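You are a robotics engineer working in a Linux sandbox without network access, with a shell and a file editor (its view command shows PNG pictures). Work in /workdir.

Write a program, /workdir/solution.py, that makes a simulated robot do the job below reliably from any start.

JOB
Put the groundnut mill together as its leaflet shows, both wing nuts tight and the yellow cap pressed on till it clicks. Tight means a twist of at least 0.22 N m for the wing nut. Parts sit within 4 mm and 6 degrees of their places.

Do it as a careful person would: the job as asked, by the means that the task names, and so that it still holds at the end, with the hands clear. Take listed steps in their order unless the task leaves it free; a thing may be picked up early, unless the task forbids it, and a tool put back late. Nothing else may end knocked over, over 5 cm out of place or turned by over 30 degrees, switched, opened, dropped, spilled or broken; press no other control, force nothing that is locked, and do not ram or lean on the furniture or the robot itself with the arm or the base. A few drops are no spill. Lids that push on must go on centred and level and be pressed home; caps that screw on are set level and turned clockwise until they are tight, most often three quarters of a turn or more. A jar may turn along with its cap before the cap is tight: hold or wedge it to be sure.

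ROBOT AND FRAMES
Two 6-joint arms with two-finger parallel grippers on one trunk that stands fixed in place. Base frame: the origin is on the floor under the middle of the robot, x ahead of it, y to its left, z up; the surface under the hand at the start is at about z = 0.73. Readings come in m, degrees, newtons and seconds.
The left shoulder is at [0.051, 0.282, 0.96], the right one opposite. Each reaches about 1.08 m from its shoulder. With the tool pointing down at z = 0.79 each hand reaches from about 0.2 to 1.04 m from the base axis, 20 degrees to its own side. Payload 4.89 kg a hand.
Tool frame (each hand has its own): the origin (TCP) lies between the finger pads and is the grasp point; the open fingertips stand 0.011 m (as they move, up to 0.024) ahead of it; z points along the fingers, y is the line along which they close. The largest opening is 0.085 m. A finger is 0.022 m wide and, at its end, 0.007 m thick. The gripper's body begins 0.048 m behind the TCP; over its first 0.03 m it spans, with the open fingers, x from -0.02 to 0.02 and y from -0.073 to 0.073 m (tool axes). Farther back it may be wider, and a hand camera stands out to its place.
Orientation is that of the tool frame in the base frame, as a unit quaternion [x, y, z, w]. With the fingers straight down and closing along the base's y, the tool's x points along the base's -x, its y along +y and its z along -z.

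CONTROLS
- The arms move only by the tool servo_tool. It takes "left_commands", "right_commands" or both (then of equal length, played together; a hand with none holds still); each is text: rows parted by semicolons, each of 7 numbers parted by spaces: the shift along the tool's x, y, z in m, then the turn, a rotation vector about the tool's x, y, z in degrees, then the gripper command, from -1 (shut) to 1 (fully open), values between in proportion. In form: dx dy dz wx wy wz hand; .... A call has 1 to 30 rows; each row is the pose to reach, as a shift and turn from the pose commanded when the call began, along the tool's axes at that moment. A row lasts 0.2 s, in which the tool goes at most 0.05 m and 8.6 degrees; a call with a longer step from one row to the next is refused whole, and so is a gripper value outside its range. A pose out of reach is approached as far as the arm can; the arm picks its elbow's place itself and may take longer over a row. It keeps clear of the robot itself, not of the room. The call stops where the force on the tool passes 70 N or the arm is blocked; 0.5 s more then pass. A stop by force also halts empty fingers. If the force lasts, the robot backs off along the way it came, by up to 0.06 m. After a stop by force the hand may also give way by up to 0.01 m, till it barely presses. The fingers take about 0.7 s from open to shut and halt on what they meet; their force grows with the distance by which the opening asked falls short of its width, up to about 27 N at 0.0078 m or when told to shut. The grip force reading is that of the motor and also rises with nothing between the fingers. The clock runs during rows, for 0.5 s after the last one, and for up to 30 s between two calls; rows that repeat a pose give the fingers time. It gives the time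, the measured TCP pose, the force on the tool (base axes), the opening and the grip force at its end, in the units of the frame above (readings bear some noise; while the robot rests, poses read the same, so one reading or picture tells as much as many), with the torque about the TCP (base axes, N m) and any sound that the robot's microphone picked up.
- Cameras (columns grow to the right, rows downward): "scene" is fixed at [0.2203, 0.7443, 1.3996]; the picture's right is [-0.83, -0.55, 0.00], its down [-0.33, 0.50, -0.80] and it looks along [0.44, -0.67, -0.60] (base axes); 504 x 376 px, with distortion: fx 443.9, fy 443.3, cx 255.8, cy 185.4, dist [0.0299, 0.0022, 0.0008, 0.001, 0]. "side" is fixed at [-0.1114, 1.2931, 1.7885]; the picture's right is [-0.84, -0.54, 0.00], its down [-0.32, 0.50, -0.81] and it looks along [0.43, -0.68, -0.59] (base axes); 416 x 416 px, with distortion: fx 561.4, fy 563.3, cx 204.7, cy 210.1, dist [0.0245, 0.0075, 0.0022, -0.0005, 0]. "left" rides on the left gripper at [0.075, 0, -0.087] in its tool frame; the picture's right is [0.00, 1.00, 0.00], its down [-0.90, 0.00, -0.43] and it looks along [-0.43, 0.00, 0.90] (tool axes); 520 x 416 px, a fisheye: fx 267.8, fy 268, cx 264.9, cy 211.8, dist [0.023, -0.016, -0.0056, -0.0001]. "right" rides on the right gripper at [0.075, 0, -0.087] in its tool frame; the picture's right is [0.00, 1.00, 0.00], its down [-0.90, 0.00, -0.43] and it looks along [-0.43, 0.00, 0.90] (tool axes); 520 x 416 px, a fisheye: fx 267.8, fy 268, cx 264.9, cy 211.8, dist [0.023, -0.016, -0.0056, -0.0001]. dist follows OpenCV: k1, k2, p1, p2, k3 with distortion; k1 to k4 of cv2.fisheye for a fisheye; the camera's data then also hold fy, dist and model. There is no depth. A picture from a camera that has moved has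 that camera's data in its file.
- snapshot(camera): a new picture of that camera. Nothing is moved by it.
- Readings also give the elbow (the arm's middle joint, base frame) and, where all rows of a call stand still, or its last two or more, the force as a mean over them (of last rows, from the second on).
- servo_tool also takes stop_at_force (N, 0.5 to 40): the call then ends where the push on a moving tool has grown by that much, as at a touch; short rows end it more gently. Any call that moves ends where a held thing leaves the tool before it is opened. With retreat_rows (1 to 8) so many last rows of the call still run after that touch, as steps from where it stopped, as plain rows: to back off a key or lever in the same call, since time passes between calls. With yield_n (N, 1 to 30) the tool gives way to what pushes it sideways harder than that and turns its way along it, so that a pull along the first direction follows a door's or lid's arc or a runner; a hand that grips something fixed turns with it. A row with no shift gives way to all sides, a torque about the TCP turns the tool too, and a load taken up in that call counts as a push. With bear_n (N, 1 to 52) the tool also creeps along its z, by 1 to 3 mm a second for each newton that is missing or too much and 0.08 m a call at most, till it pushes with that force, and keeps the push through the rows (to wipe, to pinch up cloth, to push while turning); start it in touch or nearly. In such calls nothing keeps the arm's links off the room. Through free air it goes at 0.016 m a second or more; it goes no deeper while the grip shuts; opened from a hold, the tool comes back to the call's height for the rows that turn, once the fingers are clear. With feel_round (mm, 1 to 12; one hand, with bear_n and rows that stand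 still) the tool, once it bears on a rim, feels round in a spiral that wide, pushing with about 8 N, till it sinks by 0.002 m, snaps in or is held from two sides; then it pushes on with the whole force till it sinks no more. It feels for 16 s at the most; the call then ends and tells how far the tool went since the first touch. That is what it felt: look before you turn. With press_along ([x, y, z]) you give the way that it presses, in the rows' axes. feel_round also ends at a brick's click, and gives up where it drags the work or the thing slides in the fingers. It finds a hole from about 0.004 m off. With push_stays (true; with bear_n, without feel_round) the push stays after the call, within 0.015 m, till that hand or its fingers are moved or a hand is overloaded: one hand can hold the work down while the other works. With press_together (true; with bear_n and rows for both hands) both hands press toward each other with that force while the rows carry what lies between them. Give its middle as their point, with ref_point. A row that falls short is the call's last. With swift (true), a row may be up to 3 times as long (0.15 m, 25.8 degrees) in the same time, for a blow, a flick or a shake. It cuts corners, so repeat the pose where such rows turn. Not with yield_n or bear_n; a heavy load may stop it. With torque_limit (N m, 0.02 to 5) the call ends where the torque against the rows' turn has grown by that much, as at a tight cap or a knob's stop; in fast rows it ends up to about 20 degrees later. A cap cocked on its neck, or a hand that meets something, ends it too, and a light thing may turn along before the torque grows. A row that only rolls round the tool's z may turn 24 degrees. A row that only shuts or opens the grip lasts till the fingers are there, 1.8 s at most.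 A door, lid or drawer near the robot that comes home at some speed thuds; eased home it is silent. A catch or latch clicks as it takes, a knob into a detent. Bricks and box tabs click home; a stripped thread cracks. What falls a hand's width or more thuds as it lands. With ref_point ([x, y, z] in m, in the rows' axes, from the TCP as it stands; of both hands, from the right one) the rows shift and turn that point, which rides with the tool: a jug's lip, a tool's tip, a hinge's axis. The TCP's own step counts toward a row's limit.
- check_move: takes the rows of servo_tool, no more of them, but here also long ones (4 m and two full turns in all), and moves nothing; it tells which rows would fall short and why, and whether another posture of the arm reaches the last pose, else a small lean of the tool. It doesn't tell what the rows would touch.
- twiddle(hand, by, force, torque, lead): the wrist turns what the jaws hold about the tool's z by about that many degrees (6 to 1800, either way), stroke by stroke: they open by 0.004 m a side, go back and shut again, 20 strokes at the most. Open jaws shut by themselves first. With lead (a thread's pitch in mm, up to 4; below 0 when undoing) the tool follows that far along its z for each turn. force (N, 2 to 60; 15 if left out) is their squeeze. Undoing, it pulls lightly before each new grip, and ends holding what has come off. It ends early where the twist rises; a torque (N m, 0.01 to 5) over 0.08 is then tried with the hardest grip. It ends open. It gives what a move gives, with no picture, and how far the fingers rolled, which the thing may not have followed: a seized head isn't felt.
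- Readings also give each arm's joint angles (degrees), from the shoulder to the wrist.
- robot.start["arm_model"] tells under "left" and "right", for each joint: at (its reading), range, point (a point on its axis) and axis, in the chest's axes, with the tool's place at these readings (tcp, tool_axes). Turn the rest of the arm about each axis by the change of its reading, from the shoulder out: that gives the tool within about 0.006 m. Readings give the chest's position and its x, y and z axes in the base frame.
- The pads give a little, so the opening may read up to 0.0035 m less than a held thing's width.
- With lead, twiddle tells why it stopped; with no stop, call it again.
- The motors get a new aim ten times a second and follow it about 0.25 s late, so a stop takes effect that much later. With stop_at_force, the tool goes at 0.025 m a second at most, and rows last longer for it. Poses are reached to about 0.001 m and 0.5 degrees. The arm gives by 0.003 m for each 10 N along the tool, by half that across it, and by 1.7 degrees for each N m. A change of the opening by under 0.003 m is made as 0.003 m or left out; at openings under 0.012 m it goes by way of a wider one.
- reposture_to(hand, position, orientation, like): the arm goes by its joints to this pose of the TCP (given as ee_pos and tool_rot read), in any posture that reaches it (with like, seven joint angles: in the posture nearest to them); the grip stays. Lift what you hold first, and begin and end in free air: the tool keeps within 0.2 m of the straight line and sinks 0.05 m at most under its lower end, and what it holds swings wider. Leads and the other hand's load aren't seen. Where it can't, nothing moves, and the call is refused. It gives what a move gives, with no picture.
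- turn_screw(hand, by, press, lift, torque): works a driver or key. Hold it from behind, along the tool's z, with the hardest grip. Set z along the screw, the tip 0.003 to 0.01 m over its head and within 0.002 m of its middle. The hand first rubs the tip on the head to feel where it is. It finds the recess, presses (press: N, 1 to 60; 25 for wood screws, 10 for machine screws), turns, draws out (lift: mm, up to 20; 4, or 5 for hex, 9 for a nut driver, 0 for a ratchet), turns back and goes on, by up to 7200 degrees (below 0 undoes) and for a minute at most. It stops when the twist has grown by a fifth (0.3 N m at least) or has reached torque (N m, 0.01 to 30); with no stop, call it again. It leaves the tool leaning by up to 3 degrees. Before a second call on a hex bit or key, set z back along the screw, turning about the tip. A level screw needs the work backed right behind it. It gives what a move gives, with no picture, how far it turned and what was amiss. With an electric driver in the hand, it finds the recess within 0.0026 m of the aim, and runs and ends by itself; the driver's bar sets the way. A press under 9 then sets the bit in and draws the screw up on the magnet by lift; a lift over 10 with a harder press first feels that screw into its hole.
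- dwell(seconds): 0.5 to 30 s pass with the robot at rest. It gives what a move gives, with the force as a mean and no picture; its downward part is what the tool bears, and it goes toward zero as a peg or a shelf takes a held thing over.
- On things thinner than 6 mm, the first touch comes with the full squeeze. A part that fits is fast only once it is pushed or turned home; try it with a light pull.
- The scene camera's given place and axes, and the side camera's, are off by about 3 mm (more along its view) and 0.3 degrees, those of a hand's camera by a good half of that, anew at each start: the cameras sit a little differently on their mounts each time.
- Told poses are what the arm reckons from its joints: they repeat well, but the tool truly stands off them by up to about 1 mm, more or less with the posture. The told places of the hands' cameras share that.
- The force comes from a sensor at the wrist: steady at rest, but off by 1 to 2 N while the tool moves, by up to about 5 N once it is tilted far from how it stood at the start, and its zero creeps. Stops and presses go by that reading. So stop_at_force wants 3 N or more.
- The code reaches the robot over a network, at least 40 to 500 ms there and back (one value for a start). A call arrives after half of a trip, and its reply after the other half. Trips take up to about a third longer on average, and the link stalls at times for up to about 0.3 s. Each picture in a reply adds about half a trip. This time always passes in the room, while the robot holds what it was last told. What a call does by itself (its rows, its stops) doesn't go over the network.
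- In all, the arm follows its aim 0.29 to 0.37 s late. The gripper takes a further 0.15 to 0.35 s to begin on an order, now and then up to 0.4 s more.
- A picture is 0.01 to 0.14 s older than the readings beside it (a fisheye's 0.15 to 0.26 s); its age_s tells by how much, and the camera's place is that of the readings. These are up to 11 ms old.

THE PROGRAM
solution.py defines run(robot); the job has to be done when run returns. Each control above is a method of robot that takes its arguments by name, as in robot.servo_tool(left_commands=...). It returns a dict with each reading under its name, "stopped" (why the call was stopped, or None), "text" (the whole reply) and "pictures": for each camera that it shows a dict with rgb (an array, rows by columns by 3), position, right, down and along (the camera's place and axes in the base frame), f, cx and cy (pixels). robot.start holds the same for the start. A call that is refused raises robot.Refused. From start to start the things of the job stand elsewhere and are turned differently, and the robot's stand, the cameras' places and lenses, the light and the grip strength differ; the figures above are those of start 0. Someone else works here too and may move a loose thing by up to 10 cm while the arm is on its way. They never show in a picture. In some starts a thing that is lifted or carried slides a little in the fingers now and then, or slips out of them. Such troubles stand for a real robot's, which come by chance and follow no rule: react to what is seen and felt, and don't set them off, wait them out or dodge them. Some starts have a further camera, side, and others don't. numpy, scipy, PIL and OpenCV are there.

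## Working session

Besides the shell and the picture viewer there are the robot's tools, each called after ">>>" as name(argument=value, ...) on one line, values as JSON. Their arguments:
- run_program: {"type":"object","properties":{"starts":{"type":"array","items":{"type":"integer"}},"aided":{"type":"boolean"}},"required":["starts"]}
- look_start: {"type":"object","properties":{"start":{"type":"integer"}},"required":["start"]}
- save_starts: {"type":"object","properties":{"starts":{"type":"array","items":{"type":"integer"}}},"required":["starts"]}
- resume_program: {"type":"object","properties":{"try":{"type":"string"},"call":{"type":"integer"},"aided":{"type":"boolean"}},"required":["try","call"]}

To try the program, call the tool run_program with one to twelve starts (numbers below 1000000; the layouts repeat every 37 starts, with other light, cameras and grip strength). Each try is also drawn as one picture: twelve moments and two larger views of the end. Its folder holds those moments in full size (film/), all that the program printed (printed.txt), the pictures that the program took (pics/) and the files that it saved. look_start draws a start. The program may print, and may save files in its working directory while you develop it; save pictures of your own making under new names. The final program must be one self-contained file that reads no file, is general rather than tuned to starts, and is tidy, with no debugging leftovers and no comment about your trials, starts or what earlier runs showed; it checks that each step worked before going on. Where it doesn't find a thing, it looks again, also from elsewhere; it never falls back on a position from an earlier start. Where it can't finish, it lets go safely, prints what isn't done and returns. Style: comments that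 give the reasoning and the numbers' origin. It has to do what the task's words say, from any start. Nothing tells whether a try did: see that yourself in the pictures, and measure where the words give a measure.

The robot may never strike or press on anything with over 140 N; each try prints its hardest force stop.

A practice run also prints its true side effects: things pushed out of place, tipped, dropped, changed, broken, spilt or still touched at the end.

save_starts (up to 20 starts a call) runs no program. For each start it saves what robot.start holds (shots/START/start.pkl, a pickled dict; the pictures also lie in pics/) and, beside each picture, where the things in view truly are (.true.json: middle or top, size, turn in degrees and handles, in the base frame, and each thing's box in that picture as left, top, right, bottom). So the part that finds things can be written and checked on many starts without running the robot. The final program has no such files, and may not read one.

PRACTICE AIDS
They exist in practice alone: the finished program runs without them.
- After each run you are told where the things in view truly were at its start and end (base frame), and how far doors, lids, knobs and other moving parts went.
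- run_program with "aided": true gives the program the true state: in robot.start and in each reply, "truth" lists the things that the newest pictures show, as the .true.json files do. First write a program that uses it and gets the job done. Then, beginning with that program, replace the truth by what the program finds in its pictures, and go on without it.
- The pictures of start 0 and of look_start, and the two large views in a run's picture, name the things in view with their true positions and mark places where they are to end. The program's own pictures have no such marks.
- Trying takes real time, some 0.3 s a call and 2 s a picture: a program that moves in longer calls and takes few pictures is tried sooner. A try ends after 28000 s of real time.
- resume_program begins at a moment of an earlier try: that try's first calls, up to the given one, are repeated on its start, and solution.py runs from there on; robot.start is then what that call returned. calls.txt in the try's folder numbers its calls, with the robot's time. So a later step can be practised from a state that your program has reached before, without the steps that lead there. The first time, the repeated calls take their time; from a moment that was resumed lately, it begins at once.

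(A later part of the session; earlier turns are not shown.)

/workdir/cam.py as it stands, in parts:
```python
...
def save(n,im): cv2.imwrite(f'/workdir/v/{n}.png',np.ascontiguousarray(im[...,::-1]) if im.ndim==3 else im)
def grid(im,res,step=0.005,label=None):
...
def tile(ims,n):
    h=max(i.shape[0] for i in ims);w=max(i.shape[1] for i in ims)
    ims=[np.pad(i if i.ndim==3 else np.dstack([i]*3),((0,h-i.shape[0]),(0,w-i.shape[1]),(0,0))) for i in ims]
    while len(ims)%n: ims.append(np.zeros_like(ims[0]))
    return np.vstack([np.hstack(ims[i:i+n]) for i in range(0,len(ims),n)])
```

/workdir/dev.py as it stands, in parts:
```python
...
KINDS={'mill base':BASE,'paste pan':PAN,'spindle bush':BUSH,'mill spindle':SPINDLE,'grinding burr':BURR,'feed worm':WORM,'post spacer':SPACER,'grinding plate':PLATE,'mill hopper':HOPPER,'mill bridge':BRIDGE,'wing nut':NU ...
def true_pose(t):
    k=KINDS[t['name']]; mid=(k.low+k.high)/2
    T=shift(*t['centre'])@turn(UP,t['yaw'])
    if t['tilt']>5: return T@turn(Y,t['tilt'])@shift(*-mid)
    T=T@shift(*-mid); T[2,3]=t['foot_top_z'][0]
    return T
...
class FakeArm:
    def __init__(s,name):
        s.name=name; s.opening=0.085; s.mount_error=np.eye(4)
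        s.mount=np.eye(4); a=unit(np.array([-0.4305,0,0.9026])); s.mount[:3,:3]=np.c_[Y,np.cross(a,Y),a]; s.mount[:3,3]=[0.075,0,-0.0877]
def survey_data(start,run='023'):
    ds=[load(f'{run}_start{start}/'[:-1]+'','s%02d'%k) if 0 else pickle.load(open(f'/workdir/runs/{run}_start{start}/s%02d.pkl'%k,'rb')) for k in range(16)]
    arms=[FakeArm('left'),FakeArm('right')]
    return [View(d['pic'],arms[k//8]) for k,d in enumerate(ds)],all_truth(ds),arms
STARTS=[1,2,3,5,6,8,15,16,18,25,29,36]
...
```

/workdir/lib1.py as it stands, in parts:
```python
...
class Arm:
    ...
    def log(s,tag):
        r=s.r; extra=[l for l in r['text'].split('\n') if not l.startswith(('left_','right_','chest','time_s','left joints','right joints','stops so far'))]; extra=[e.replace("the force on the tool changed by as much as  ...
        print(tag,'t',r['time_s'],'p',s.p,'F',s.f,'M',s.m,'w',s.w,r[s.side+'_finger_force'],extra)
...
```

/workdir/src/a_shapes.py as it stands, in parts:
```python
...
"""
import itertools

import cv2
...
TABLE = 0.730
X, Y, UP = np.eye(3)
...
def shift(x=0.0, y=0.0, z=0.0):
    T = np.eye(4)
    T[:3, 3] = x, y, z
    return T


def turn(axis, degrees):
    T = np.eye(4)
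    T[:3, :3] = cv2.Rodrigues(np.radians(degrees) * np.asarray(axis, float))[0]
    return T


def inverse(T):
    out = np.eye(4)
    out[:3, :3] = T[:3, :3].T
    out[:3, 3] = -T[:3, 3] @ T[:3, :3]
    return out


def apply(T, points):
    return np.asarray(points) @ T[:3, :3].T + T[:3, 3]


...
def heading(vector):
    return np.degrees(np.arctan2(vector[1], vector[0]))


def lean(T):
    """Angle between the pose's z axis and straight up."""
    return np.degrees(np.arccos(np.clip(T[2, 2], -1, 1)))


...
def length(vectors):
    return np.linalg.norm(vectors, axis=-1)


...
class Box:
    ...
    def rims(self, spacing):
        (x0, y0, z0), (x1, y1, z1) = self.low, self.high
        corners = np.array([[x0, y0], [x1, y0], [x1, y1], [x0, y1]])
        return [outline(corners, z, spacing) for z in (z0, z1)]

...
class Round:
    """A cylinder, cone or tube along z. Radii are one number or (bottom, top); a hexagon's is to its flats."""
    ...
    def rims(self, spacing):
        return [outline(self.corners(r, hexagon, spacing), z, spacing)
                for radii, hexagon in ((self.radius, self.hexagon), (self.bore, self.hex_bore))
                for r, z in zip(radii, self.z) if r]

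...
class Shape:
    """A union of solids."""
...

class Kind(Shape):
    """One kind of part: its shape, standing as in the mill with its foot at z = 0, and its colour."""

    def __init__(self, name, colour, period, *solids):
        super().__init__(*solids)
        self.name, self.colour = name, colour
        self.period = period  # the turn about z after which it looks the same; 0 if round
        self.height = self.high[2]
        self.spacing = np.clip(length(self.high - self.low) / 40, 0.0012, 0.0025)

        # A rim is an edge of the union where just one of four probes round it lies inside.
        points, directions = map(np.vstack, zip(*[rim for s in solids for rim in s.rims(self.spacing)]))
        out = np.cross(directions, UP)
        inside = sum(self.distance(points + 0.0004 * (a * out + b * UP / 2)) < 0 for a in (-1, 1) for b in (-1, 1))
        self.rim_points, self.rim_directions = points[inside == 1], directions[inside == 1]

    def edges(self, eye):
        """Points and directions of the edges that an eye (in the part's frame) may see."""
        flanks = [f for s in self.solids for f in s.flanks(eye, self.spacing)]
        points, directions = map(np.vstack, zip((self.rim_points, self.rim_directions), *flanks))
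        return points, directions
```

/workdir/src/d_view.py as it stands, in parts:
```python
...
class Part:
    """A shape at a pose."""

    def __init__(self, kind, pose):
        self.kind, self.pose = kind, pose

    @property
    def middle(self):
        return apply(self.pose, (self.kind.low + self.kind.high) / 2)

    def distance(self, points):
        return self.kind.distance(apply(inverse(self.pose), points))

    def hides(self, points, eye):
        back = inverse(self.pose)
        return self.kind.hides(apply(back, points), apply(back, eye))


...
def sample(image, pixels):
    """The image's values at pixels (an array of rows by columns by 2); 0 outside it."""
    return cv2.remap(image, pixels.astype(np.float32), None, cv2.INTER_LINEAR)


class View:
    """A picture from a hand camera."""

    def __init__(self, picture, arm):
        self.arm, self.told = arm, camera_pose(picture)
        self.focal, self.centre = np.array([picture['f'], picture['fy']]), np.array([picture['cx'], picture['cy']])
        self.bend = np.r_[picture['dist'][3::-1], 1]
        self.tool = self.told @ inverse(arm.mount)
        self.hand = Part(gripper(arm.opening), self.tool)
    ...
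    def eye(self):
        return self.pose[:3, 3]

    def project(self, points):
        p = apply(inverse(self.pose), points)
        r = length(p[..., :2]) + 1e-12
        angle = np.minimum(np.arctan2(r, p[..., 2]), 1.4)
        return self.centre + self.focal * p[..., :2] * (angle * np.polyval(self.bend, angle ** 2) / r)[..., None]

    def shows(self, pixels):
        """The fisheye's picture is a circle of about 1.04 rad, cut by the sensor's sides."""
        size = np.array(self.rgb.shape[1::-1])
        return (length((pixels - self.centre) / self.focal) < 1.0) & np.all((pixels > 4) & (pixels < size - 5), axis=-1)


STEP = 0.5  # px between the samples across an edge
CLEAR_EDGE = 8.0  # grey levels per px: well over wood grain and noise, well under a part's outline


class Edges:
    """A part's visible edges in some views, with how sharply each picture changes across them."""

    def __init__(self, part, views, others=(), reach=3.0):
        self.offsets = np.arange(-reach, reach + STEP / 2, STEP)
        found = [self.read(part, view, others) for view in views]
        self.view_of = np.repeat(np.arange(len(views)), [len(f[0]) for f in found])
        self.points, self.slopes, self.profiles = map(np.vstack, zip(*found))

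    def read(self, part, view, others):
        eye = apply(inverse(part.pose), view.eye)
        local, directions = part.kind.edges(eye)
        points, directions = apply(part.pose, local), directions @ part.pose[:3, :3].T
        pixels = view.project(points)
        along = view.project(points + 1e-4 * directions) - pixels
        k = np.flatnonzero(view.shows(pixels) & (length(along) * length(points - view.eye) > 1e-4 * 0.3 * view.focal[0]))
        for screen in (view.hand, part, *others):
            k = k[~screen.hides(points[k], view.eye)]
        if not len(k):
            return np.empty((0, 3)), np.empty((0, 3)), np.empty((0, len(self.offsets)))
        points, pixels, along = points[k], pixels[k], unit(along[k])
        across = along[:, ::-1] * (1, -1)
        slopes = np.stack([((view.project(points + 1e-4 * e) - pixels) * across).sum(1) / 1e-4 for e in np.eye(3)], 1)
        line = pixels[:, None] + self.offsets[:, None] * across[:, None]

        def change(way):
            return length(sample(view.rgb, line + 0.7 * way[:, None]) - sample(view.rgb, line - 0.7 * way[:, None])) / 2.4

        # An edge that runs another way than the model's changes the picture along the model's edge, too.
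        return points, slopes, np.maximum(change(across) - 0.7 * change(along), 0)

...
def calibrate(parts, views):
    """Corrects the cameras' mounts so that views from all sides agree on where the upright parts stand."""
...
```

View /workdir/v/a.png

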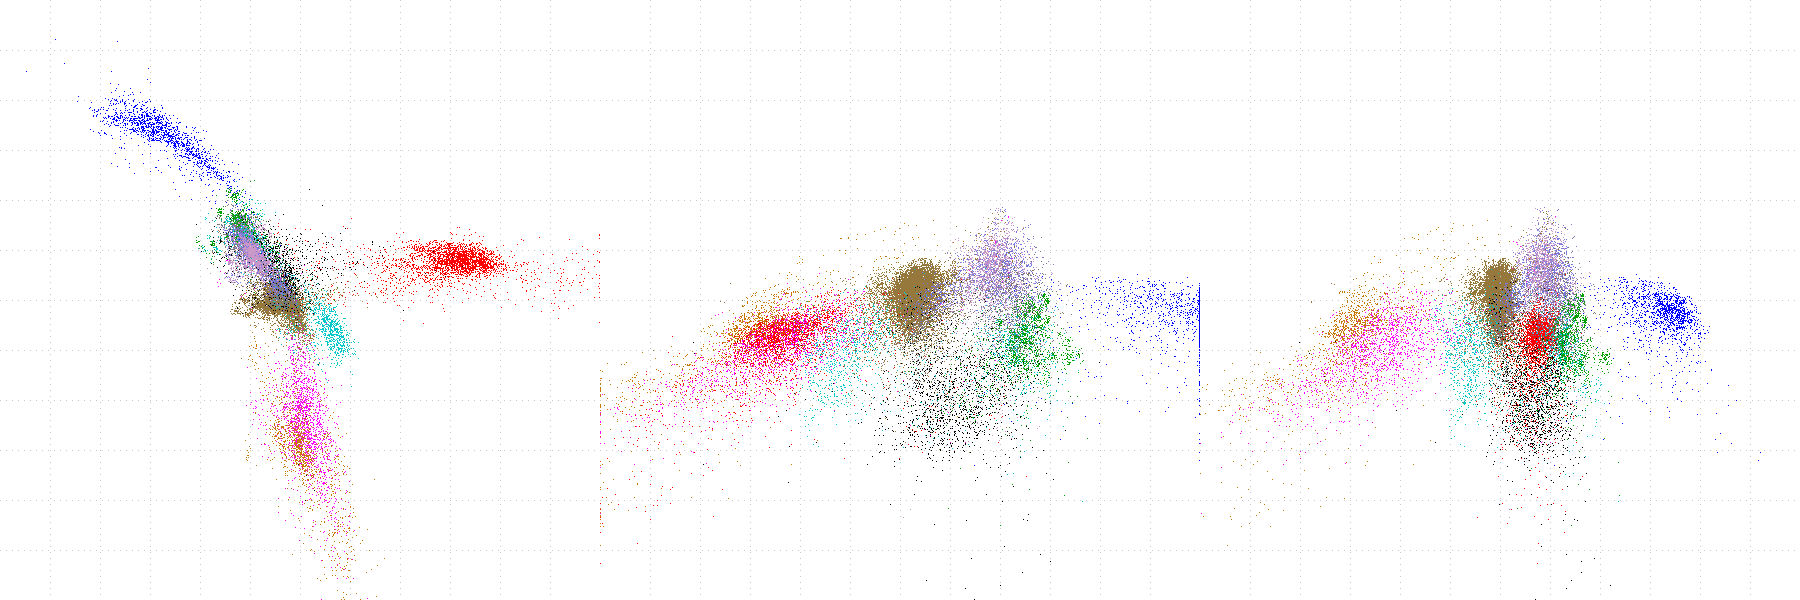

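```bash
cd /workdir/src && python3 - <<'E'
s=open('a_shapes.py').read()
old=s[s.index("class Kind(Shape):"):s.index("    def edges(self, eye):")]
new='''def grid(low, high, spacing):
    """The points of a regular grid that is centred in a box, as an array with one axis per coordinate."""
    axes = [(a + b) / 2 + spacing * (np.arange(n) - (n - 1) / 2)
            for a, b in zip(low, high) for n in [int((b - a) / spacing) + 1]]
    return np.stack(np.meshgrid(*axes, indexing='ij'), -1)


class Kind(Shape):
    """One kind of part, standing as it does in the mill with its foot at z = 0.

    period is the turn about z after which it looks the same (0 if it is round); rests are the ways in
    which it can lie on a table, as an axis and the angle by which it is tipped about it.
    """

    def __init__(self, name, colour, period, solids, rests=()):
        super().__init__(*solids)
        self.name, self.colour, self.period = name, colour, period
        self.rests = [np.eye(4)] + [turn(*rest) for rest in rests]
        self.height = self.high[2]
        self.spacing = np.clip(length(self.high - self.low) / 40, 0.0012, 0.0025)

        # A rim is an edge of the union where just one of four probes round it lies inside.
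        points, directions = map(np.vstack, zip(*[rim for s in solids for rim in s.rims(self.spacing)]))
        out = np.cross(directions, UP)
        inside = sum(self.distance(points + 0.0004 * (a * out + b * UP / 2)) < 0 for a in (-1, 1) for b in (-1, 1))
        self.rim_points, self.rim_directions = points[inside == 1], directions[inside == 1]

        # The skin stands for the part among obstacles: its rims, and a point per 4 mm cell of its faces.
        points = grid(self.low, self.high, 0.0015).reshape(-1, 3)
        points = points[abs(self.distance(points) + 0.0007) < 0.0008]
        self.skin = np.vstack([self.rim_points, points[np.unique(points // 0.004, axis=0, return_index=True)[1]]])

'''
s=s.replace(old,new)
open('a_shapes.py','w').write(s)
s=open('d_view.py').read()
s=s.replace('''    def distance(self, points):
        return self.kind.distance(apply(inverse(self.pose), points))
''','''    @property
    def skin(self):
        return apply(self.pose, self.kind.skin)

    def distance(self, points):
        return self.kind.distance(apply(inverse(self.pose), points))
''')
s=s.replace('''pixels < size - 5), axis=-1)
''','''pixels < size - 5), axis=-1)

    @functools.cached_property
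    def unscreened(self):
        """1 at the pixels that show the room, 0 at the fingers and outside the lens's circle."""
        rows, columns = self.rgb.shape[:2]
        pixels = np.stack(np.meshgrid(np.arange(2, columns, 4), np.arange(2, rows, 4)), -1)
        angles = (pixels - self.centre) / self.focal
        rays = np.dstack([angles * np.sinc(length(angles) / np.pi)[..., None], np.cos(length(angles))])
        screened = self.hand.hides(apply(self.pose, 0.25 * rays.reshape(-1, 3)), self.eye).reshape(rays.shape[:2])
        free = ndimage.binary_erosion(~screened, iterations=2, border_value=1) & self.shows(pixels)
        return cv2.resize(free.astype(np.float32), (columns, rows), interpolation=cv2.INTER_NEAREST)

    @functools.cached_property
    def colours(self):
        """How well each pixel matches each of COLOURS (0 to 1), and last whether it shows the room.

        Light and colour cast change, so colours are taken relative to the table's wood in the same picture.
        """
        table = self.project(grid((0.58, -0.1, TABLE), (0.92, 0.45, TABLE), 0.006)[:, :, 0])
        seen = sample(self.unscreened, table) > 0.5
        if seen.sum() > 300:
            self.arm.wood = np.median(sample(self.rgb, table)[seen], axis=0)
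        r, g, b = np.moveaxis(np.log((self.rgb + 8) / (self.arm.wood + 8)), -1, 0)
        light, cool = (r + g + b) / 3, b - r

        def ramp(value, zero, one):
            return np.clip((value - zero) / (one - zero), 0, 1)

        # Each ramp spans the gap between the wood, with its shadows, and the parts of that colour.
        blue = ramp(cool, 0.7, 1.0)
        match = {'red': ramp(r - g, 0.2, 0.4), 'blue': blue,
                 'yellow': ramp(g - b - np.maximum(r - g, 0) / 2, 0.12, 0.3),
                 'dark': ramp(cool - 0.6 * light, 0.25, 0.5) * ramp(light, 0.15, -0.1) * (1 - blue),
                 'steel': ramp(cool, 0.12, 0.28) * ramp(light, -0.7, -0.4) * (1 - blue)}
        return np.dstack([match[c] for c in COLOURS] + [np.ones_like(r)]).astype(np.float32) * self.unscreened[..., None]
''')
s=s.replace('''class View:''','''COLOURS = ('red', 'blue', 'yellow', 'dark', 'steel')


class View:''')
open('d_view.py','w').write(s)
s=open('a_shapes.py').read().replace("import itertools\n","import functools\nimport itertools\n"); open('a_shapes.py','w').write(s)
E
cat > b_parts.py <<'E'


# ------------------------------------------------------------------------------------------ parts
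# Sizes were measured on the parts, with the hand cameras and the fingers' opening.

POSTS = (-0.068, 0.068)
ON_SIDE, UPSIDE_DOWN = (Y, 90), (Y, 180)


def bar(hub, bore, arm):
    """The plate and the bridge: a ring with two arms that end in eyes for the posts."""
    z = (0, 0.012)
    return [Round(hub, z, bore), Box((bore + 0.002, 0.060), (-arm, arm), z), Box((-0.060, -bore - 0.002), (-arm, arm), z),
            *[Round(0.0135, z, 0.005, x) for x in POSTS]]


BASE = Kind('base', 'red', 180, [Box((-0.0875, 0.0875), (-0.0575, 0.0575), (0, 0.014)), Round(0.0198, (0.014, 0.044), 0.011),
                                 *[Round(0.004, (0.014, 0.187), x=x) for x in POSTS]])
PAN = Kind('pan', 'steel', 0, [Round(0.050, (0, 0.034), 0.047), Round(0.050, (0, 0.003), 0.0205),
                               Round(0.0235, (0, 0.029), 0.0205)], [UPSIDE_DOWN])
BUSH = Kind('bush', 'yellow', 0, [Round(0.010, (0, 0.025), 0.0055), Round(0.016, (0.025, 0.036), 0.0055)], [(Y, 77), UPSIDE_DOWN])
SPINDLE = Kind('spindle', 'steel', 60, [Round(0.0052, (0, 0.034)), Round(0.013, (0.034, 0.040)),
                                        Round(0.0065, (0.040, 0.173), hexagon=True), Round(0.0045, (0.173, 0.191), hexagon=True),
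                                        Round(0.0025, (0.191, 0.2015))], [(Y, 93)])
BURR = Kind('burr', 'dark', 60, [Round(0.029, (0, 0.015), 0.007, hex_bore=True)])
WORM = Kind('worm', 'steel', 60, [Round(0.0112, (0, 0.040), 0.007, hex_bore=True)], [ON_SIDE])
SPACER = Kind('spacer', 'dark', 0, [Round(0.009, (0, 0.064), 0.005)], [ON_SIDE])
PLATE = Kind('plate', 'red', 180, bar(0.0355, 0.0175, 0.010))
HOPPER = Kind('hopper', 'steel', 0, [Round(0.0165, (0, 0.009), 0.0145), Round((0.0165, 0.0445), (0.009, 0.047), (0.0145, 0.0415)),
                                     Round(0.0445, (0.047, 0.060), 0.0415)], [(Y, 59), UPSIDE_DOWN])
BRIDGE = Kind('bridge', 'blue', 180, bar(0.016, 0.008, 0.010))
NUT = Kind('wing nut', 'yellow', 180, [Round(0.0082, (0, 0.009), 0.004), Box((-0.0195, -0.010), (-0.0018, 0.0018), (0.007, 0.0175)),
                                       Box((0.010, 0.0195), (-0.0018, 0.0018), (0.007, 0.0175))], [(X, 125), UPSIDE_DOWN])
CRANK = Kind('crank', 'dark', 360, [Round(0.013, (0, 0.016), 0.0048, hex_bore=True), Box((0.010, 0.096), (-0.007, 0.007), (0, 0.006)),
                                    Round(0.0105, (0.006, 0.058), x=0.0855)], [(X, 92), (X, -92)])
CAP = Kind('cap', 'yellow', 0, [Round(0.0112, (0, 0.012), 0.003), Round(0.0112, (0.012, 0.018))], [ON_SIDE, UPSIDE_DOWN])
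E
cat > e_find.py <<'E'


# ---------------------------------------------------------------------------------- finding parts

CELL = 0.003
AREA = grid((0.38, -0.40, TABLE), (1.13, 0.66, TABLE), CELL)[:, :, 0]  # all that the two hands can reach of the table
LEVELS = np.arange(0.004, 0.085, 0.007)
BOARD = 0.012  # the top of the plate, the bridge and the spindle's holder, on which a part may stand


def colour_volume(views):
    """For each level and cell over the table, the share of the views that show each colour there."""
    total = np.zeros((len(LEVELS), *AREA.shape[:2], len(COLOURS) + 1), np.float32)
    for view in views:
        for level, z in zip(total, LEVELS):
            level += sample(view.colours, view.project(AREA + z * UP))
    return total[..., :-1] / np.maximum(total[..., -1:], 2)


def rest_poses(kind):
    """The poses in which a kind can rest with its middle over the origin, at turns no coarser than its shape needs."""
    for rest in kind.rests:
        standing = abs(rest[2, 2]) > 0.99
        span = kind.period * (kind.period > 60) if standing else 180 if kind in (SPACER, WORM) else 360
        for yaw in np.arange(0, max(span, 1), 10 if length(kind.high - kind.low) > 0.06 else 20):
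            T = turn(UP, yaw) @ rest @ shift(*-(kind.low + kind.high) / 2)
            floor = TABLE + BOARD * (kind is SPINDLE and standing)
            yield shift(z=floor - apply(T, kind.skin)[:, 2].min()) @ T


def candidates(kind, volume, count):
    """The poses at which the kind's colour fills its shape best and lacks most round it."""
    volume = np.ascontiguousarray(volume[..., COLOURS.index(kind.colour)])
    found = []
    for pose in rest_poses(kind):
        half = CELL * np.ceil(abs(apply(pose, kind.skin)[:, :2]).max(0) / CELL + 4.5)
        plan = grid(np.r_[-half - 1e-6, TABLE], np.r_[half + 1e-6, TABLE], CELL)[:, :, 0]
        solid = [ndimage.binary_fill_holes(Part(kind, pose).distance(plan + z * UP) < 0.0012) for z in LEVELS]
        if kind is BASE:
            solid = solid[:2]
        rings = [ndimage.binary_dilation(s, iterations=3) & ~ndimage.binary_dilation(s) for s in solid]
        merit = sum(cv2.filter2D(level, -1, s / np.sum(solid) - ring / np.sum(rings))
                    for level, s, ring in zip(volume, solid, rings) if s.any())
        peaks = np.argwhere((merit == ndimage.maximum_filter(merit, 7)) & (merit > 0.06))
        found += [(merit[i, j], shift(*AREA[i, j, :2]) @ pose) for i, j in peaks]
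    chosen = []
    for merit, pose in sorted(found, key=lambda f: -f[0]):
        part = Part(kind, pose)
        if not any(length(part.middle - p.middle) < 0.02 and abs(lean(pose) - lean(p.pose)) < 5 for _, p in chosen):
            chosen.append((merit, part))
            if len(chosen) == count:
                break
    return chosen


def best_views(part, views, count):
    """The nearest views that show the part's middle."""
    seen = [v for v in views if sample(v.unscreened, v.project(part.middle[None, None]))[0, 0] > 0.5]
    return sorted(seen, key=lambda v: length(v.eye - part.middle))[:count]


def rest_frame(part):
    """Level axes at the part's middle, x along its axis if it lies."""
    return shift(*part.middle) @ turn(UP, heading(part.pose[:3, 2]))


def is_standing(part):
    return abs(part.pose[2, 2]) > 0.97


def rest_play(part, size):
    """How a resting part may be off: a standing one stays plumb, a lying one may lean on something."""
    degrees = 1200 * size * min(2, 0.1 / length(part.kind.high - part.kind.low))
    if is_standing(part):
        return size, size, 0, 0, 0, degrees * (part.kind.period > 0)
    return size, size, size, 0, degrees, degrees


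def colour_share(part, views):
    """The share of the part's body that has its colour in the views."""
    body = part.skin[None, ::1 + len(part.kind.skin) // 300]
    total = sum(sample(view.colours, view.project(body))[0].sum(0) for view in views)
    return total[COLOURS.index(part.kind.colour)] / (total[-1] + 1)
E
cd /workdir; sed -i 's/s.name=name; s.opening=0.085;/s.name=name; s.wood=np.array([165,125,108.]); s.opening=0.085;/' dev.py
cat > t_det.py <<'E'
exec(open('/workdir/dev.py').read())
import collections
R=collections.defaultdict(list)
for s in STARTS:
    views,TR,arms=survey_data(s); views=views[::2]
    t0=time.time(); vol=colour_volume(views); t1=time.time()
    out=[]
    for name,kind in KINDS.items():
        ts=[t for t in TR if t['name']==name]
        c=candidates(kind,vol,20)
        for t in ts:
            r=[(i,m) for i,(m,p) in enumerate(c) if length(p.middle-t['centre'])<0.016 and is_standing(p)==(t['tilt']<5) and p.pose[2,2]>-0.5]
            R[kind.name].append((r[0][0],round(r[0][1],2)) if r else (-1,0))
    print(s,'%.1f %.1f'%(t1-t0,time.time()-t1))
    if s==8:
        ims=[(np.dstack([vol[l,...,0],vol[l,...,2],vol[l,...,1]+vol[l,...,3]]).clip(0,1)*255).astype(np.uint8)[::-1,::-1] for l in (1,7)]+[(vol[l,...,4]*255).astype(np.uint8)[::-1,::-1] for l in (4,7)]
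        save('a',cv2.resize(tile(ims,2),None,fx=2,fy=2))
for k,v in R.items(): print(k,' '.join('%d:%.2f'%x for x in v))
E
python3 t_det.py
```

```text
1 0.9 9.0
2 0.9 9.2
3 0.9 9.2
5 0.8 9.3
6 0.8 9.2
8 0.8 8.9
15 0.8 8.7
16 0.8 8.7
18 0.8 8.5
25 0.7 8.6
29 0.7 8.7
36 0.8 9.0
base 0:0.83 0:0.87 0:0.86 0:0.88 0:0.79 0:0.89 0:0.90 0:0.86 0:0.82 0:0.84 0:0.80 0:0.84
pan 2:0.35 0:0.51 0:0.50 2:0.40 0:0.48 0:0.44 0:0.48 0:0.42 0:0.42 0:0.43 2:0.38 0:0.48
bush 0:0.64 1:0.58 1:0.59 1:0.54 0:0.59 0:0.61 1:0.57 1:0.59 1:0.57 1:0.60 1:0.60 0:0.62
spindle -1:0.00 17:0.26 19:0.25 1:0.31 -1:0.00 -1:0.00 17:0.28 -1:0.00 -1:0.00 -1:0.00 19:0.25 -1:0.00
burr 0:0.65 0:0.69 0:0.73 0:0.79 0:0.83 0:0.81 0:0.72 0:0.84 0:0.80 0:0.80 0:0.80 0:0.84
worm 1:0.41 0:0.51 0:0.49 0:0.49 0:0.48 1:0.48 0:0.43 0:0.53 0:0.46 0:0.50 0:0.52 1:0.52
spacer 1:0.47 0:0.48 -1:0.00 8:0.36 1:0.55 2:0.54 0:0.57 3:0.54 4:0.46 2:0.50 0:0.56 6:0.41 1:0.57 2:0.55 3:0.55 0:0.64 0:0.55 2:0.50 4:0.42 1:0.51 5:0.43 1:0.51 2:0.50 0:0.54 2:0.50 1:0.54 3:0.47 0:0.60 0:0.59 1:0.56 4:0.41 3:0.45 5:0.46 4:0.47 2:0.53 3:0.50 0:0.61 4:0.53 3:0.55 2:0.56 3:0.49 13:0.30 1:0.52 0:0.57 3:0.49 4:0.46 0:0.57 5:0.44
plate 0:0.70 0:0.75 0:0.69 0:0.81 0:0.64 0:0.66 0:0.67 0:0.68 0:0.65 0:0.67 0:0.69 0:0.69
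hopper 0:0.35 0:0.42 0:0.42 0:0.42 0:0.44 0:0.44 1:0.39 0:0.42 0:0.38 2:0.39 0:0.40 0:0.42
bridge 0:0.74 0:0.74 0:0.81 0:0.84 0:0.70 0:0.79 0:0.65 0:0.70 0:0.78 0:0.71 0:0.71 0:0.79
wing nut 4:0.40 2:0.42 2:0.49 3:0.49 4:0.49 1:0.50 4:0.53 2:0.55 2:0.45 4:0.43 2:0.44 7:0.40 3:0.49 1:0.54 4:0.50 0:0.53 11:0.39 13:0.38 6:0.41 0:0.59 8:0.42 2:0.54 4:0.52 3:0.53
crank 4:0.34 0:0.39 1:0.34 6:0.38 3:0.34 8:0.34 14:0.32 0:0.39 2:0.40 1:0.40 9:0.32 0:0.45
```

View /workdir/v/a.png

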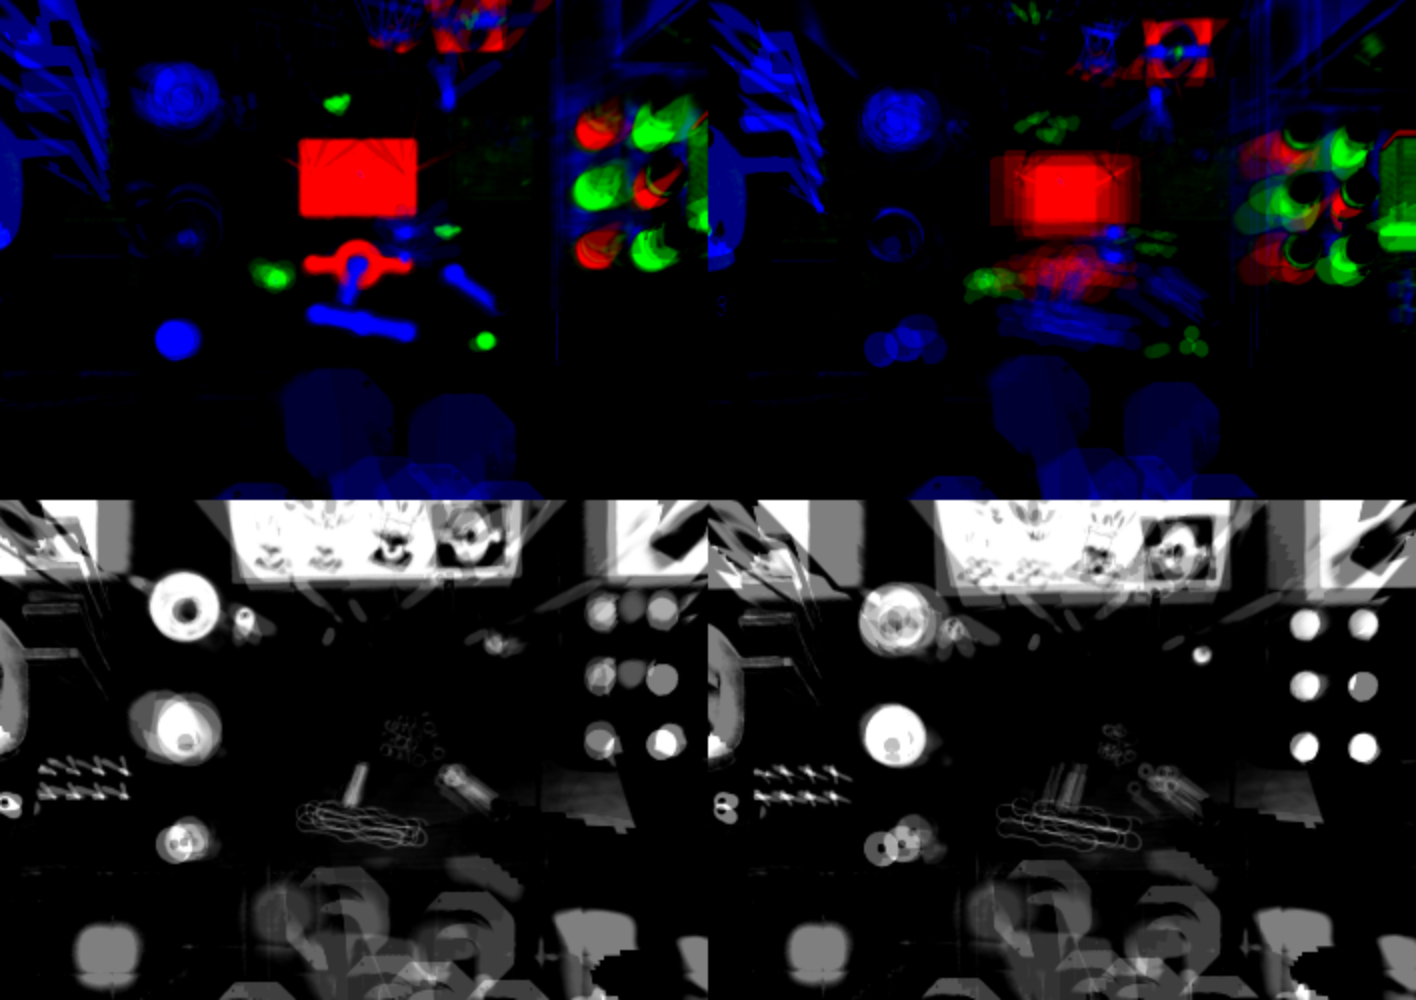

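```bash
cd /workdir/src && python3 - <<'E'
s=open('a_shapes.py').read()
s=s.replace('''    which it can lie on a table, as an axis and the angle by which it is tipped about it.
''','''    which it can lie on a table, as an axis and the angle by which it is tipped about it. coloured is
    the piece of it that shows its colour while it stands, where that is not the whole.
''')
s=s.replace("def __init__(self, name, colour, period, solids, rests=()):","def __init__(self, name, colour, period, solids, rests=(), coloured=None):")
s=s.replace("self.name, self.colour, self.period = name, colour, period","self.name, self.colour, self.period, self.coloured = name, colour, period, coloured or self")
open('a_shapes.py','w').write(s)
s=open('b_parts.py').read()
s=s.replace("*[Round(0.004, (0.014, 0.187), x=x) for x in POSTS]])","*[Round(0.004, (0.014, 0.187), x=x) for x in POSTS]],\n            coloured=Box((-0.0875, 0.0875), (-0.0575, 0.0575), (0.006, 0.014)))")
s=s.replace("Round(0.0235, (0, 0.029), 0.0205)], [UPSIDE_DOWN])","Round(0.0235, (0, 0.029), 0.0205)], [UPSIDE_DOWN], Round(0.050, (0.028, 0.035)))")
s=s.replace("[(Y, 93)])","[(Y, 93)], Round(0.013, (0.038, 0.043)))")
s=s.replace("[(Y, 59), UPSIDE_DOWN])","[(Y, 59), UPSIDE_DOWN], Round(0.0445, (0.050, 0.061)))")
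s=s.replace("[(X, 92), (X, -92)])","[(X, 92), (X, -92)],\n             Shape(Round(0.013, (0, 0.016)), Box((0, 0.075), (-0.007, 0.007), (0, 0.006))))")
open('b_parts.py','w').write(s)
s=open('e_find.py').read()
a=s.index("def rest_poses(kind):"); b=s.index("def best_views(")
s=s[:a]+'''def rested(kind, turned, floor=TABLE):
    """The pose with the given turn at which a kind rests on a floor, its middle over the origin."""
    T = turned @ shift(*-(kind.low + kind.high) / 2)
    return shift(z=floor - apply(T, kind.rim_points)[:, 2].min()) @ T


@functools.cache
def templates(kind, rest):
    """For each turn of one way to rest: the pose, and per level +weights inside the shape, -weights round it."""
    standing = abs(kind.rests[rest][2, 2]) > 0.99
    span = kind.period * (kind.period > 60) if standing else 180 if kind in (SPACER, WORM) else 360
    out = []
    for yaw in np.arange(0, max(span, 1), 10 if length(kind.high - kind.low) > 0.06 else 20):
        pose = rested(kind, turn(UP, yaw) @ kind.rests[rest], TABLE + BOARD * (kind is SPINDLE and standing))
        shape = Part(kind if rest else kind.coloured, pose)
        half = CELL * np.ceil(abs(apply(pose, kind.rim_points)[:, :2]).max(0) / CELL + 4.5) + 1e-6
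        plan = grid(np.r_[-half, TABLE], np.r_[half, TABLE], CELL)[:, :, 0]
        inside = {k: ndimage.binary_fill_holes(shape.distance(plan + z * UP) < 0.0012) for k, z in enumerate(LEVELS)}
        inside = {k: s for k, s in inside.items() if s.any()}
        rings = {k: ndimage.binary_dilation(s, iterations=3) & ~ndimage.binary_dilation(s) for k, s in inside.items()}
        sizes = [sum(map(np.sum, masks.values())) for masks in (inside, rings)]
        out.append((pose, {k: inside[k] / sizes[0] - rings[k] / sizes[1] for k in inside}))
    return out


def candidates(kind, rest, volume, count):
    """The places at which the kind's colour fills its shape best and lacks most round it."""
    volume = np.ascontiguousarray(volume[..., COLOURS.index(kind.colour)])
    poses, weights = zip(*templates(kind, rest))
    merits = np.array([sum(cv2.filter2D(volume[k], -1, w) for k, w in levels.items()) for levels in weights])
    merit = merits.max(0)
    peaks = np.argwhere((merit == ndimage.maximum_filter(merit, 11)) & (merit > 0.12))
    peaks = sorted(map(tuple, peaks), key=lambda cell: -merit[cell])[:count]
    return [(merit[cell], Part(kind, shift(*AREA[cell][:2]) @ poses[merits[:, cell[0], cell[1]].argmax()])) for cell in peaks]


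'''+s[b:]
s=s.replace('''    body = part.skin[None, ::1 + len(part.kind.skin) // 300]
''','''    body = part.kind.skin
    if part.pose[2, 2] > 0.97:
        body = body[part.kind.coloured.distance(body) < 0.001]
    body = apply(part.pose, body[None, ::1 + len(body) // 300])
''')
s+='''

def judge(part, views, others):
    """Fits a candidate to the survey's views; its edge support, less where its colour is missing."""
    views = best_views(part, views, 4)
    if len(views) < 2:
        return 0.0
    play = list(rest_play(part, 0.003))
    if is_standing(part) and part.kind is SPACER:
        tries = [Part(part.kind, shift(z=z) @ part.pose) for z in (0, BOARD)]
    else:
        tries = [part]
    support, part.pose = max(((fit(p, views, play, others), p.pose) for p in tries), key=lambda f: f[0])
    return support * min(1.0, 0.3 + colour_share(part, views))
'''
open('e_find.py','w').write(s)
E
cd /workdir; cat > t_det.py <<'E'
exec(open('/workdir/dev.py').read())
import collections
R=collections.defaultdict(list); F=collections.defaultdict(list)
for s in STARTS[:int(sys.argv[1])]:
    views,TR,arms=survey_data(s); views=views[::2]
    t0=time.time(); vol=colour_volume(views); t1=time.time()
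    calibrate([Part(KINDS[t['name']],true_pose(t)) for t in TR if t['tilt']<5],views)
    for name,kind in KINDS.items():
        ts=[t for t in TR if t['name']==name]
        c=[(m,p,r) for r in range(len(kind.rests)) for m,p in candidates(kind,r,vol,(8 if r==0 else 4)+(4 if kind is SPACER else 0))]
        c=[(m,p,r,judge(p,views,())) for m,p,r in c]
        used=set()
        for t in ts:
            r=[i for i,(m,p,r,j) in enumerate(c) if length(p.middle-t['centre'])<0.006 and (r==0)==(t['tilt']<5) and r<2]
            used|=set(r)
            R[kind.name].append((c[r[0]][0],c[r[0]][3]) if r else (-1,0))
        for i,(m,p,r,j) in enumerate(c):
            if i not in used:
                t=min(TR,key=lambda t:length(p.middle-t['centre']))
                F[kind.name].append((j,m,r,t['name'].split()[-1] if length(p.middle-t['centre'])<0.05 else '%.2f,%.2f'%tuple(p.middle[:2])))
    print(s,'%.1f %.1f'%(t1-t0,time.time()-t1),end='; ')
for k,v in R.items():
    print('\n'+k,' '.join('%.2f/%.2f'%x for x in sorted(v,key=lambda x:x[1])[:7]),'max %.2f'%max(x[1] for x in v)); print('    false',' '.join('%.2f/%.2f r%d %s;'%(m,j,r,n) for j,m,r,n in sorted(F[k])[::-1][:7]),end='')
E
python3 t_det.py 12
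```

```text
1 0.8 12.7; 2 0.8 11.9; 3 0.8 12.1; 5 0.7 11.9; 6 0.8 11.6; 8 0.8 12.2; 15 0.8 12.4; 16 0.9 12.8; 18 0.8 12.2; 25 0.8 12.6; 29 0.8 11.9; 36 0.8 12.3; 
base 0.91/0.40 0.87/0.41 0.88/0.46 0.92/0.48 0.83/0.48 0.86/0.48 0.89/0.49 max 0.57
    false 0.18/0.12 r0 1.02,0.05; 0.18/0.12 r0 1.02,0.05; 0.28/0.11 r0 0.63,0.19; 0.17/0.11 r0 0.96,0.08; 0.42/0.11 r0 base; 0.29/0.10 r0 0.74,0.16; 0.15/0.10 r0 1.02,0.11;
pan 0.67/0.48 0.73/0.49 0.51/0.51 0.73/0.51 0.79/0.53 0.81/0.55 0.73/0.56 max 0.68
    false 0.43/0.69 r1 pan; 0.38/0.62 r1 pan; 0.42/0.60 r1 pan; 0.48/0.60 r1 pan; 0.48/0.60 r1 pan; 0.50/0.60 r1 pan; 0.40/0.57 r1 pan;
bush 0.57/0.50 0.58/0.51 0.57/0.52 0.62/0.52 0.61/0.54 0.59/0.54 0.59/0.55 max 0.61
    false 0.44/0.32 r0 0.78,-0.33; 0.37/0.32 r2 bush; 0.52/0.32 r2 bush; 0.49/0.32 r0 0.69,-0.40; 0.39/0.30 r2 bush; 0.40/0.30 r1 0.78,-0.32; 0.51/0.30 r1 bush;
spindle 0.56/0.24 0.61/0.26 0.56/0.27 0.62/0.29 0.49/0.30 0.59/0.30 0.56/0.30 max 0.39
    false 0.42/0.52 r1 1.01,-0.05; 0.35/0.49 r1 1.01,-0.05; 0.33/0.47 r1 1.01,0.04; 0.35/0.47 r1 1.04,-0.02; 0.38/0.46 r1 0.99,-0.08; 0.39/0.46 r1 1.01,0.00; 0.46/0.46 r1 0.94,0.20;
burr 0.72/0.53 0.83/0.56 0.80/0.59 0.84/0.60 0.69/0.62 0.81/0.64 0.65/0.65 max 0.74
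    false 0.27/0.30 r0 pan; 0.32/0.29 r0 1.11,-0.39; 0.27/0.27 r0 pan; 0.30/0.24 r0 1.03,0.59; 0.27/0.24 r0 0.73,0.66; 0.29/0.23 r0 1.03,0.51; 0.26/0.23 r0 1.05,0.61;
worm 0.41/0.50 0.46/0.57 0.48/0.58 0.48/0.58 0.51/0.59 0.52/0.59 0.43/0.60 max 0.69
    false 0.36/0.48 r0 0.68,0.65; 0.39/0.47 r0 0.63,0.56; 0.39/0.46 r0 0.58,0.60; 0.45/0.45 r1 worm; 0.40/0.44 r0 0.97,-0.03; 0.35/0.43 r0 0.63,0.60; 0.37/0.43 r1 0.95,0.10;
spacer -1.00/0.00 -1.00/0.00 0.41/0.32 0.50/0.38 0.43/0.41 0.47/0.42 0.57/0.43 max 0.78
    false 0.47/0.47 r0 0.91,0.59; 0.53/0.46 r1 crank; 0.47/0.46 r0 0.90,0.59; 0.36/0.46 r1 0.80,0.61; 0.40/0.45 r1 crank; 0.41/0.43 r1 spacer; 0.43/0.42 r1 crank;
plate 0.66/0.45 0.67/0.46 0.69/0.48 0.68/0.54 0.64/0.54 0.65/0.55 0.69/0.55 max 0.66
    false 0.37/0.15 r0 0.79,0.12; 0.31/0.12 r0 0.90,-0.30; 0.37/0.12 r0 0.79,0.19; 0.39/0.11 r0 0.84,0.13; 0.36/0.11 r0 0.80,-0.03; 0.32/0.11 r0 spacer; 0.33/0.11 r0 0.89,-0.29;
hopper 0.73/0.56 0.69/0.59 0.79/0.60 0.81/0.62 0.76/0.68 0.82/0.70 0.77/0.70 max 0.78
    false 0.35/0.42 r0 pan; 0.13/0.39 r1 hopper; 0.15/0.36 r1 1.04,-0.39; 0.36/0.36 r0 pan; 0.29/0.35 r2 0.87,0.57; 0.14/0.35 r1 1.04,-0.39; 0.30/0.35 r0 pan;
bridge 0.65/0.55 0.79/0.57 0.70/0.59 0.79/0.59 0.70/0.60 0.78/0.63 0.71/0.65 max 0.70
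    false 
wing nut 0.43/0.26 0.52/0.32 0.53/0.32 0.54/0.35 0.49/0.35 0.40/0.36 0.39/0.36 max 0.55
    false 0.44/0.46 r1 nut; 0.57/0.44 r2 nut; 0.50/0.42 r2 nut; 0.41/0.40 r1 nut; 0.46/0.40 r1 nut; 0.49/0.40 r1 nut; 0.50/0.39 r2 nut;
crank 0.63/0.36 0.68/0.36 0.70/0.37 0.73/0.38 0.72/0.38 0.73/0.40 0.70/0.45 max 0.56
    false 0.44/0.35 r0 1.06,0.60; 0.41/0.29 r0 0.99,0.59; 0.56/0.27 r0 spacer; 0.43/0.27 r0 spacer; 0.36/0.26 r0 1.05,0.49; 0.59/0.25 r0 spacer; 0.61/0.24 r0 spacer;
```

```bash
cd /workdir/src && cat > f_stereo.py <<'E'


def stereo_points(near, far):
    """Points on the surfaces that two views show, the second taken a little further along x.

    Both are mapped onto the table's plane, where a thing's height turns into a shift along x.
    """
    pixel = 0.0015
    plane = grid(AREA[0, 0], AREA[-1, -1] + 0.25 * X, pixel)[:, :, 0].swapaxes(0, 1)
    images, masks = zip(*[(sample(v.rgb, p).astype(np.uint8), sample(v.unscreened, p) > 0.99)
                          for v in (near, far) for p in [v.project(plane)]])
    matcher = cv2.StereoSGBM_create(-24, 96, 5, P1=400, P2=2400, disp12MaxDiff=1, uniquenessRatio=15,
                                    speckleWindowSize=60, speckleRange=1)
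    pad = ((0, 0), (72, 24), (0, 0))
    disparity = matcher.compute(*[np.pad(image, pad) for image in images])[:, 72:-24] / 16
    # Only where the picture changes along x is the shift measured rather than guessed.
    contrast = length(cv2.Sobel(images[0], cv2.CV_32F, 1, 0)) / 14
    rows, columns = np.nonzero(masks[0] & (disparity > 0.5) & (contrast > 3))
    seen = masks[1][rows, np.maximum(columns - disparity[rows, columns].astype(int), 0)]
    rows, columns = rows[seen], columns[seen]
    base = length(far.eye - near.eye)
    return near.eye + (plane[rows, columns] - near.eye) * (base / (base + pixel * disparity[rows, columns]))[:, None]


def map_surfaces(views):
    """Points, one per 6 mm cell, of all that rises from the table and that two pairs of views agree on."""
    clouds = [stereo_points(near, far) for near, far in zip(views[::2], views[1::2])]
    clouds = [c[c[:, 2] > TABLE + 0.015] for c in clouds]
    clouds = [c[np.unique(c // 0.003, axis=0, return_index=True)[1]] for c in clouds]
    points = np.vstack(clouds)
    votes = sum(cKDTree(c).query(points, k=[3], distance_upper_bound=0.006)[0][:, 0] < 1 for c in clouds)
    points = points[votes >= 2]
    return points[np.unique(points // 0.006, axis=0, return_index=True)[1]]
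E
cd /workdir; cat > t_st.py <<'E'
exec(open('/workdir/dev.py').read())
ims=[]
for s in map(int,sys.argv[1:]):
    views,TR,arms=survey_data(s)
    parts=[Part(KINDS[t['name']],true_pose(t)) for t in TR]
    calibrate([p for p,t in zip(parts,TR) if t['tilt']<5],views[::2])
    t0=time.time(); P=map_surfaces(views); print(s,len(P),time.time()-t0)
    d=np.min([p.distance(P) for p in parts],0); 
    im=np.zeros((440,560,3),np.uint8)
    def px(P): return np.clip(((1.25-P[:,0])*500).astype(int),0,439),np.clip(((0.68-P[:,1])*500).astype(int),0,559)
    for p in parts: im[px(p.skin)]=90
    Q=P[d>0.008]; Q=Q[np.argsort(Q[:,2])]
    c=cv2.applyColorMap(np.clip((Q[:,2]-TABLE)/0.25*255,0,255).astype(np.uint8)[:,None],cv2.COLORMAP_JET)[:,0,::-1]
    for (r,k),col in zip(np.transpose(px(Q)),c): cv2.circle(im,(int(k),int(r)),1,tuple(map(int,col)),-1)
    ims.append(im)
save('a',tile(ims,3))
E
python3 t_st.py 1 2 8 15 25 29
```

```text
1 10556 2.156996726989746
2 10668 2.1631717681884766
8 9832 2.2384042739868164
15 10221 2.194840908050537
25 10548 2.232916831970215
29 10424 2.2905490398406982
```

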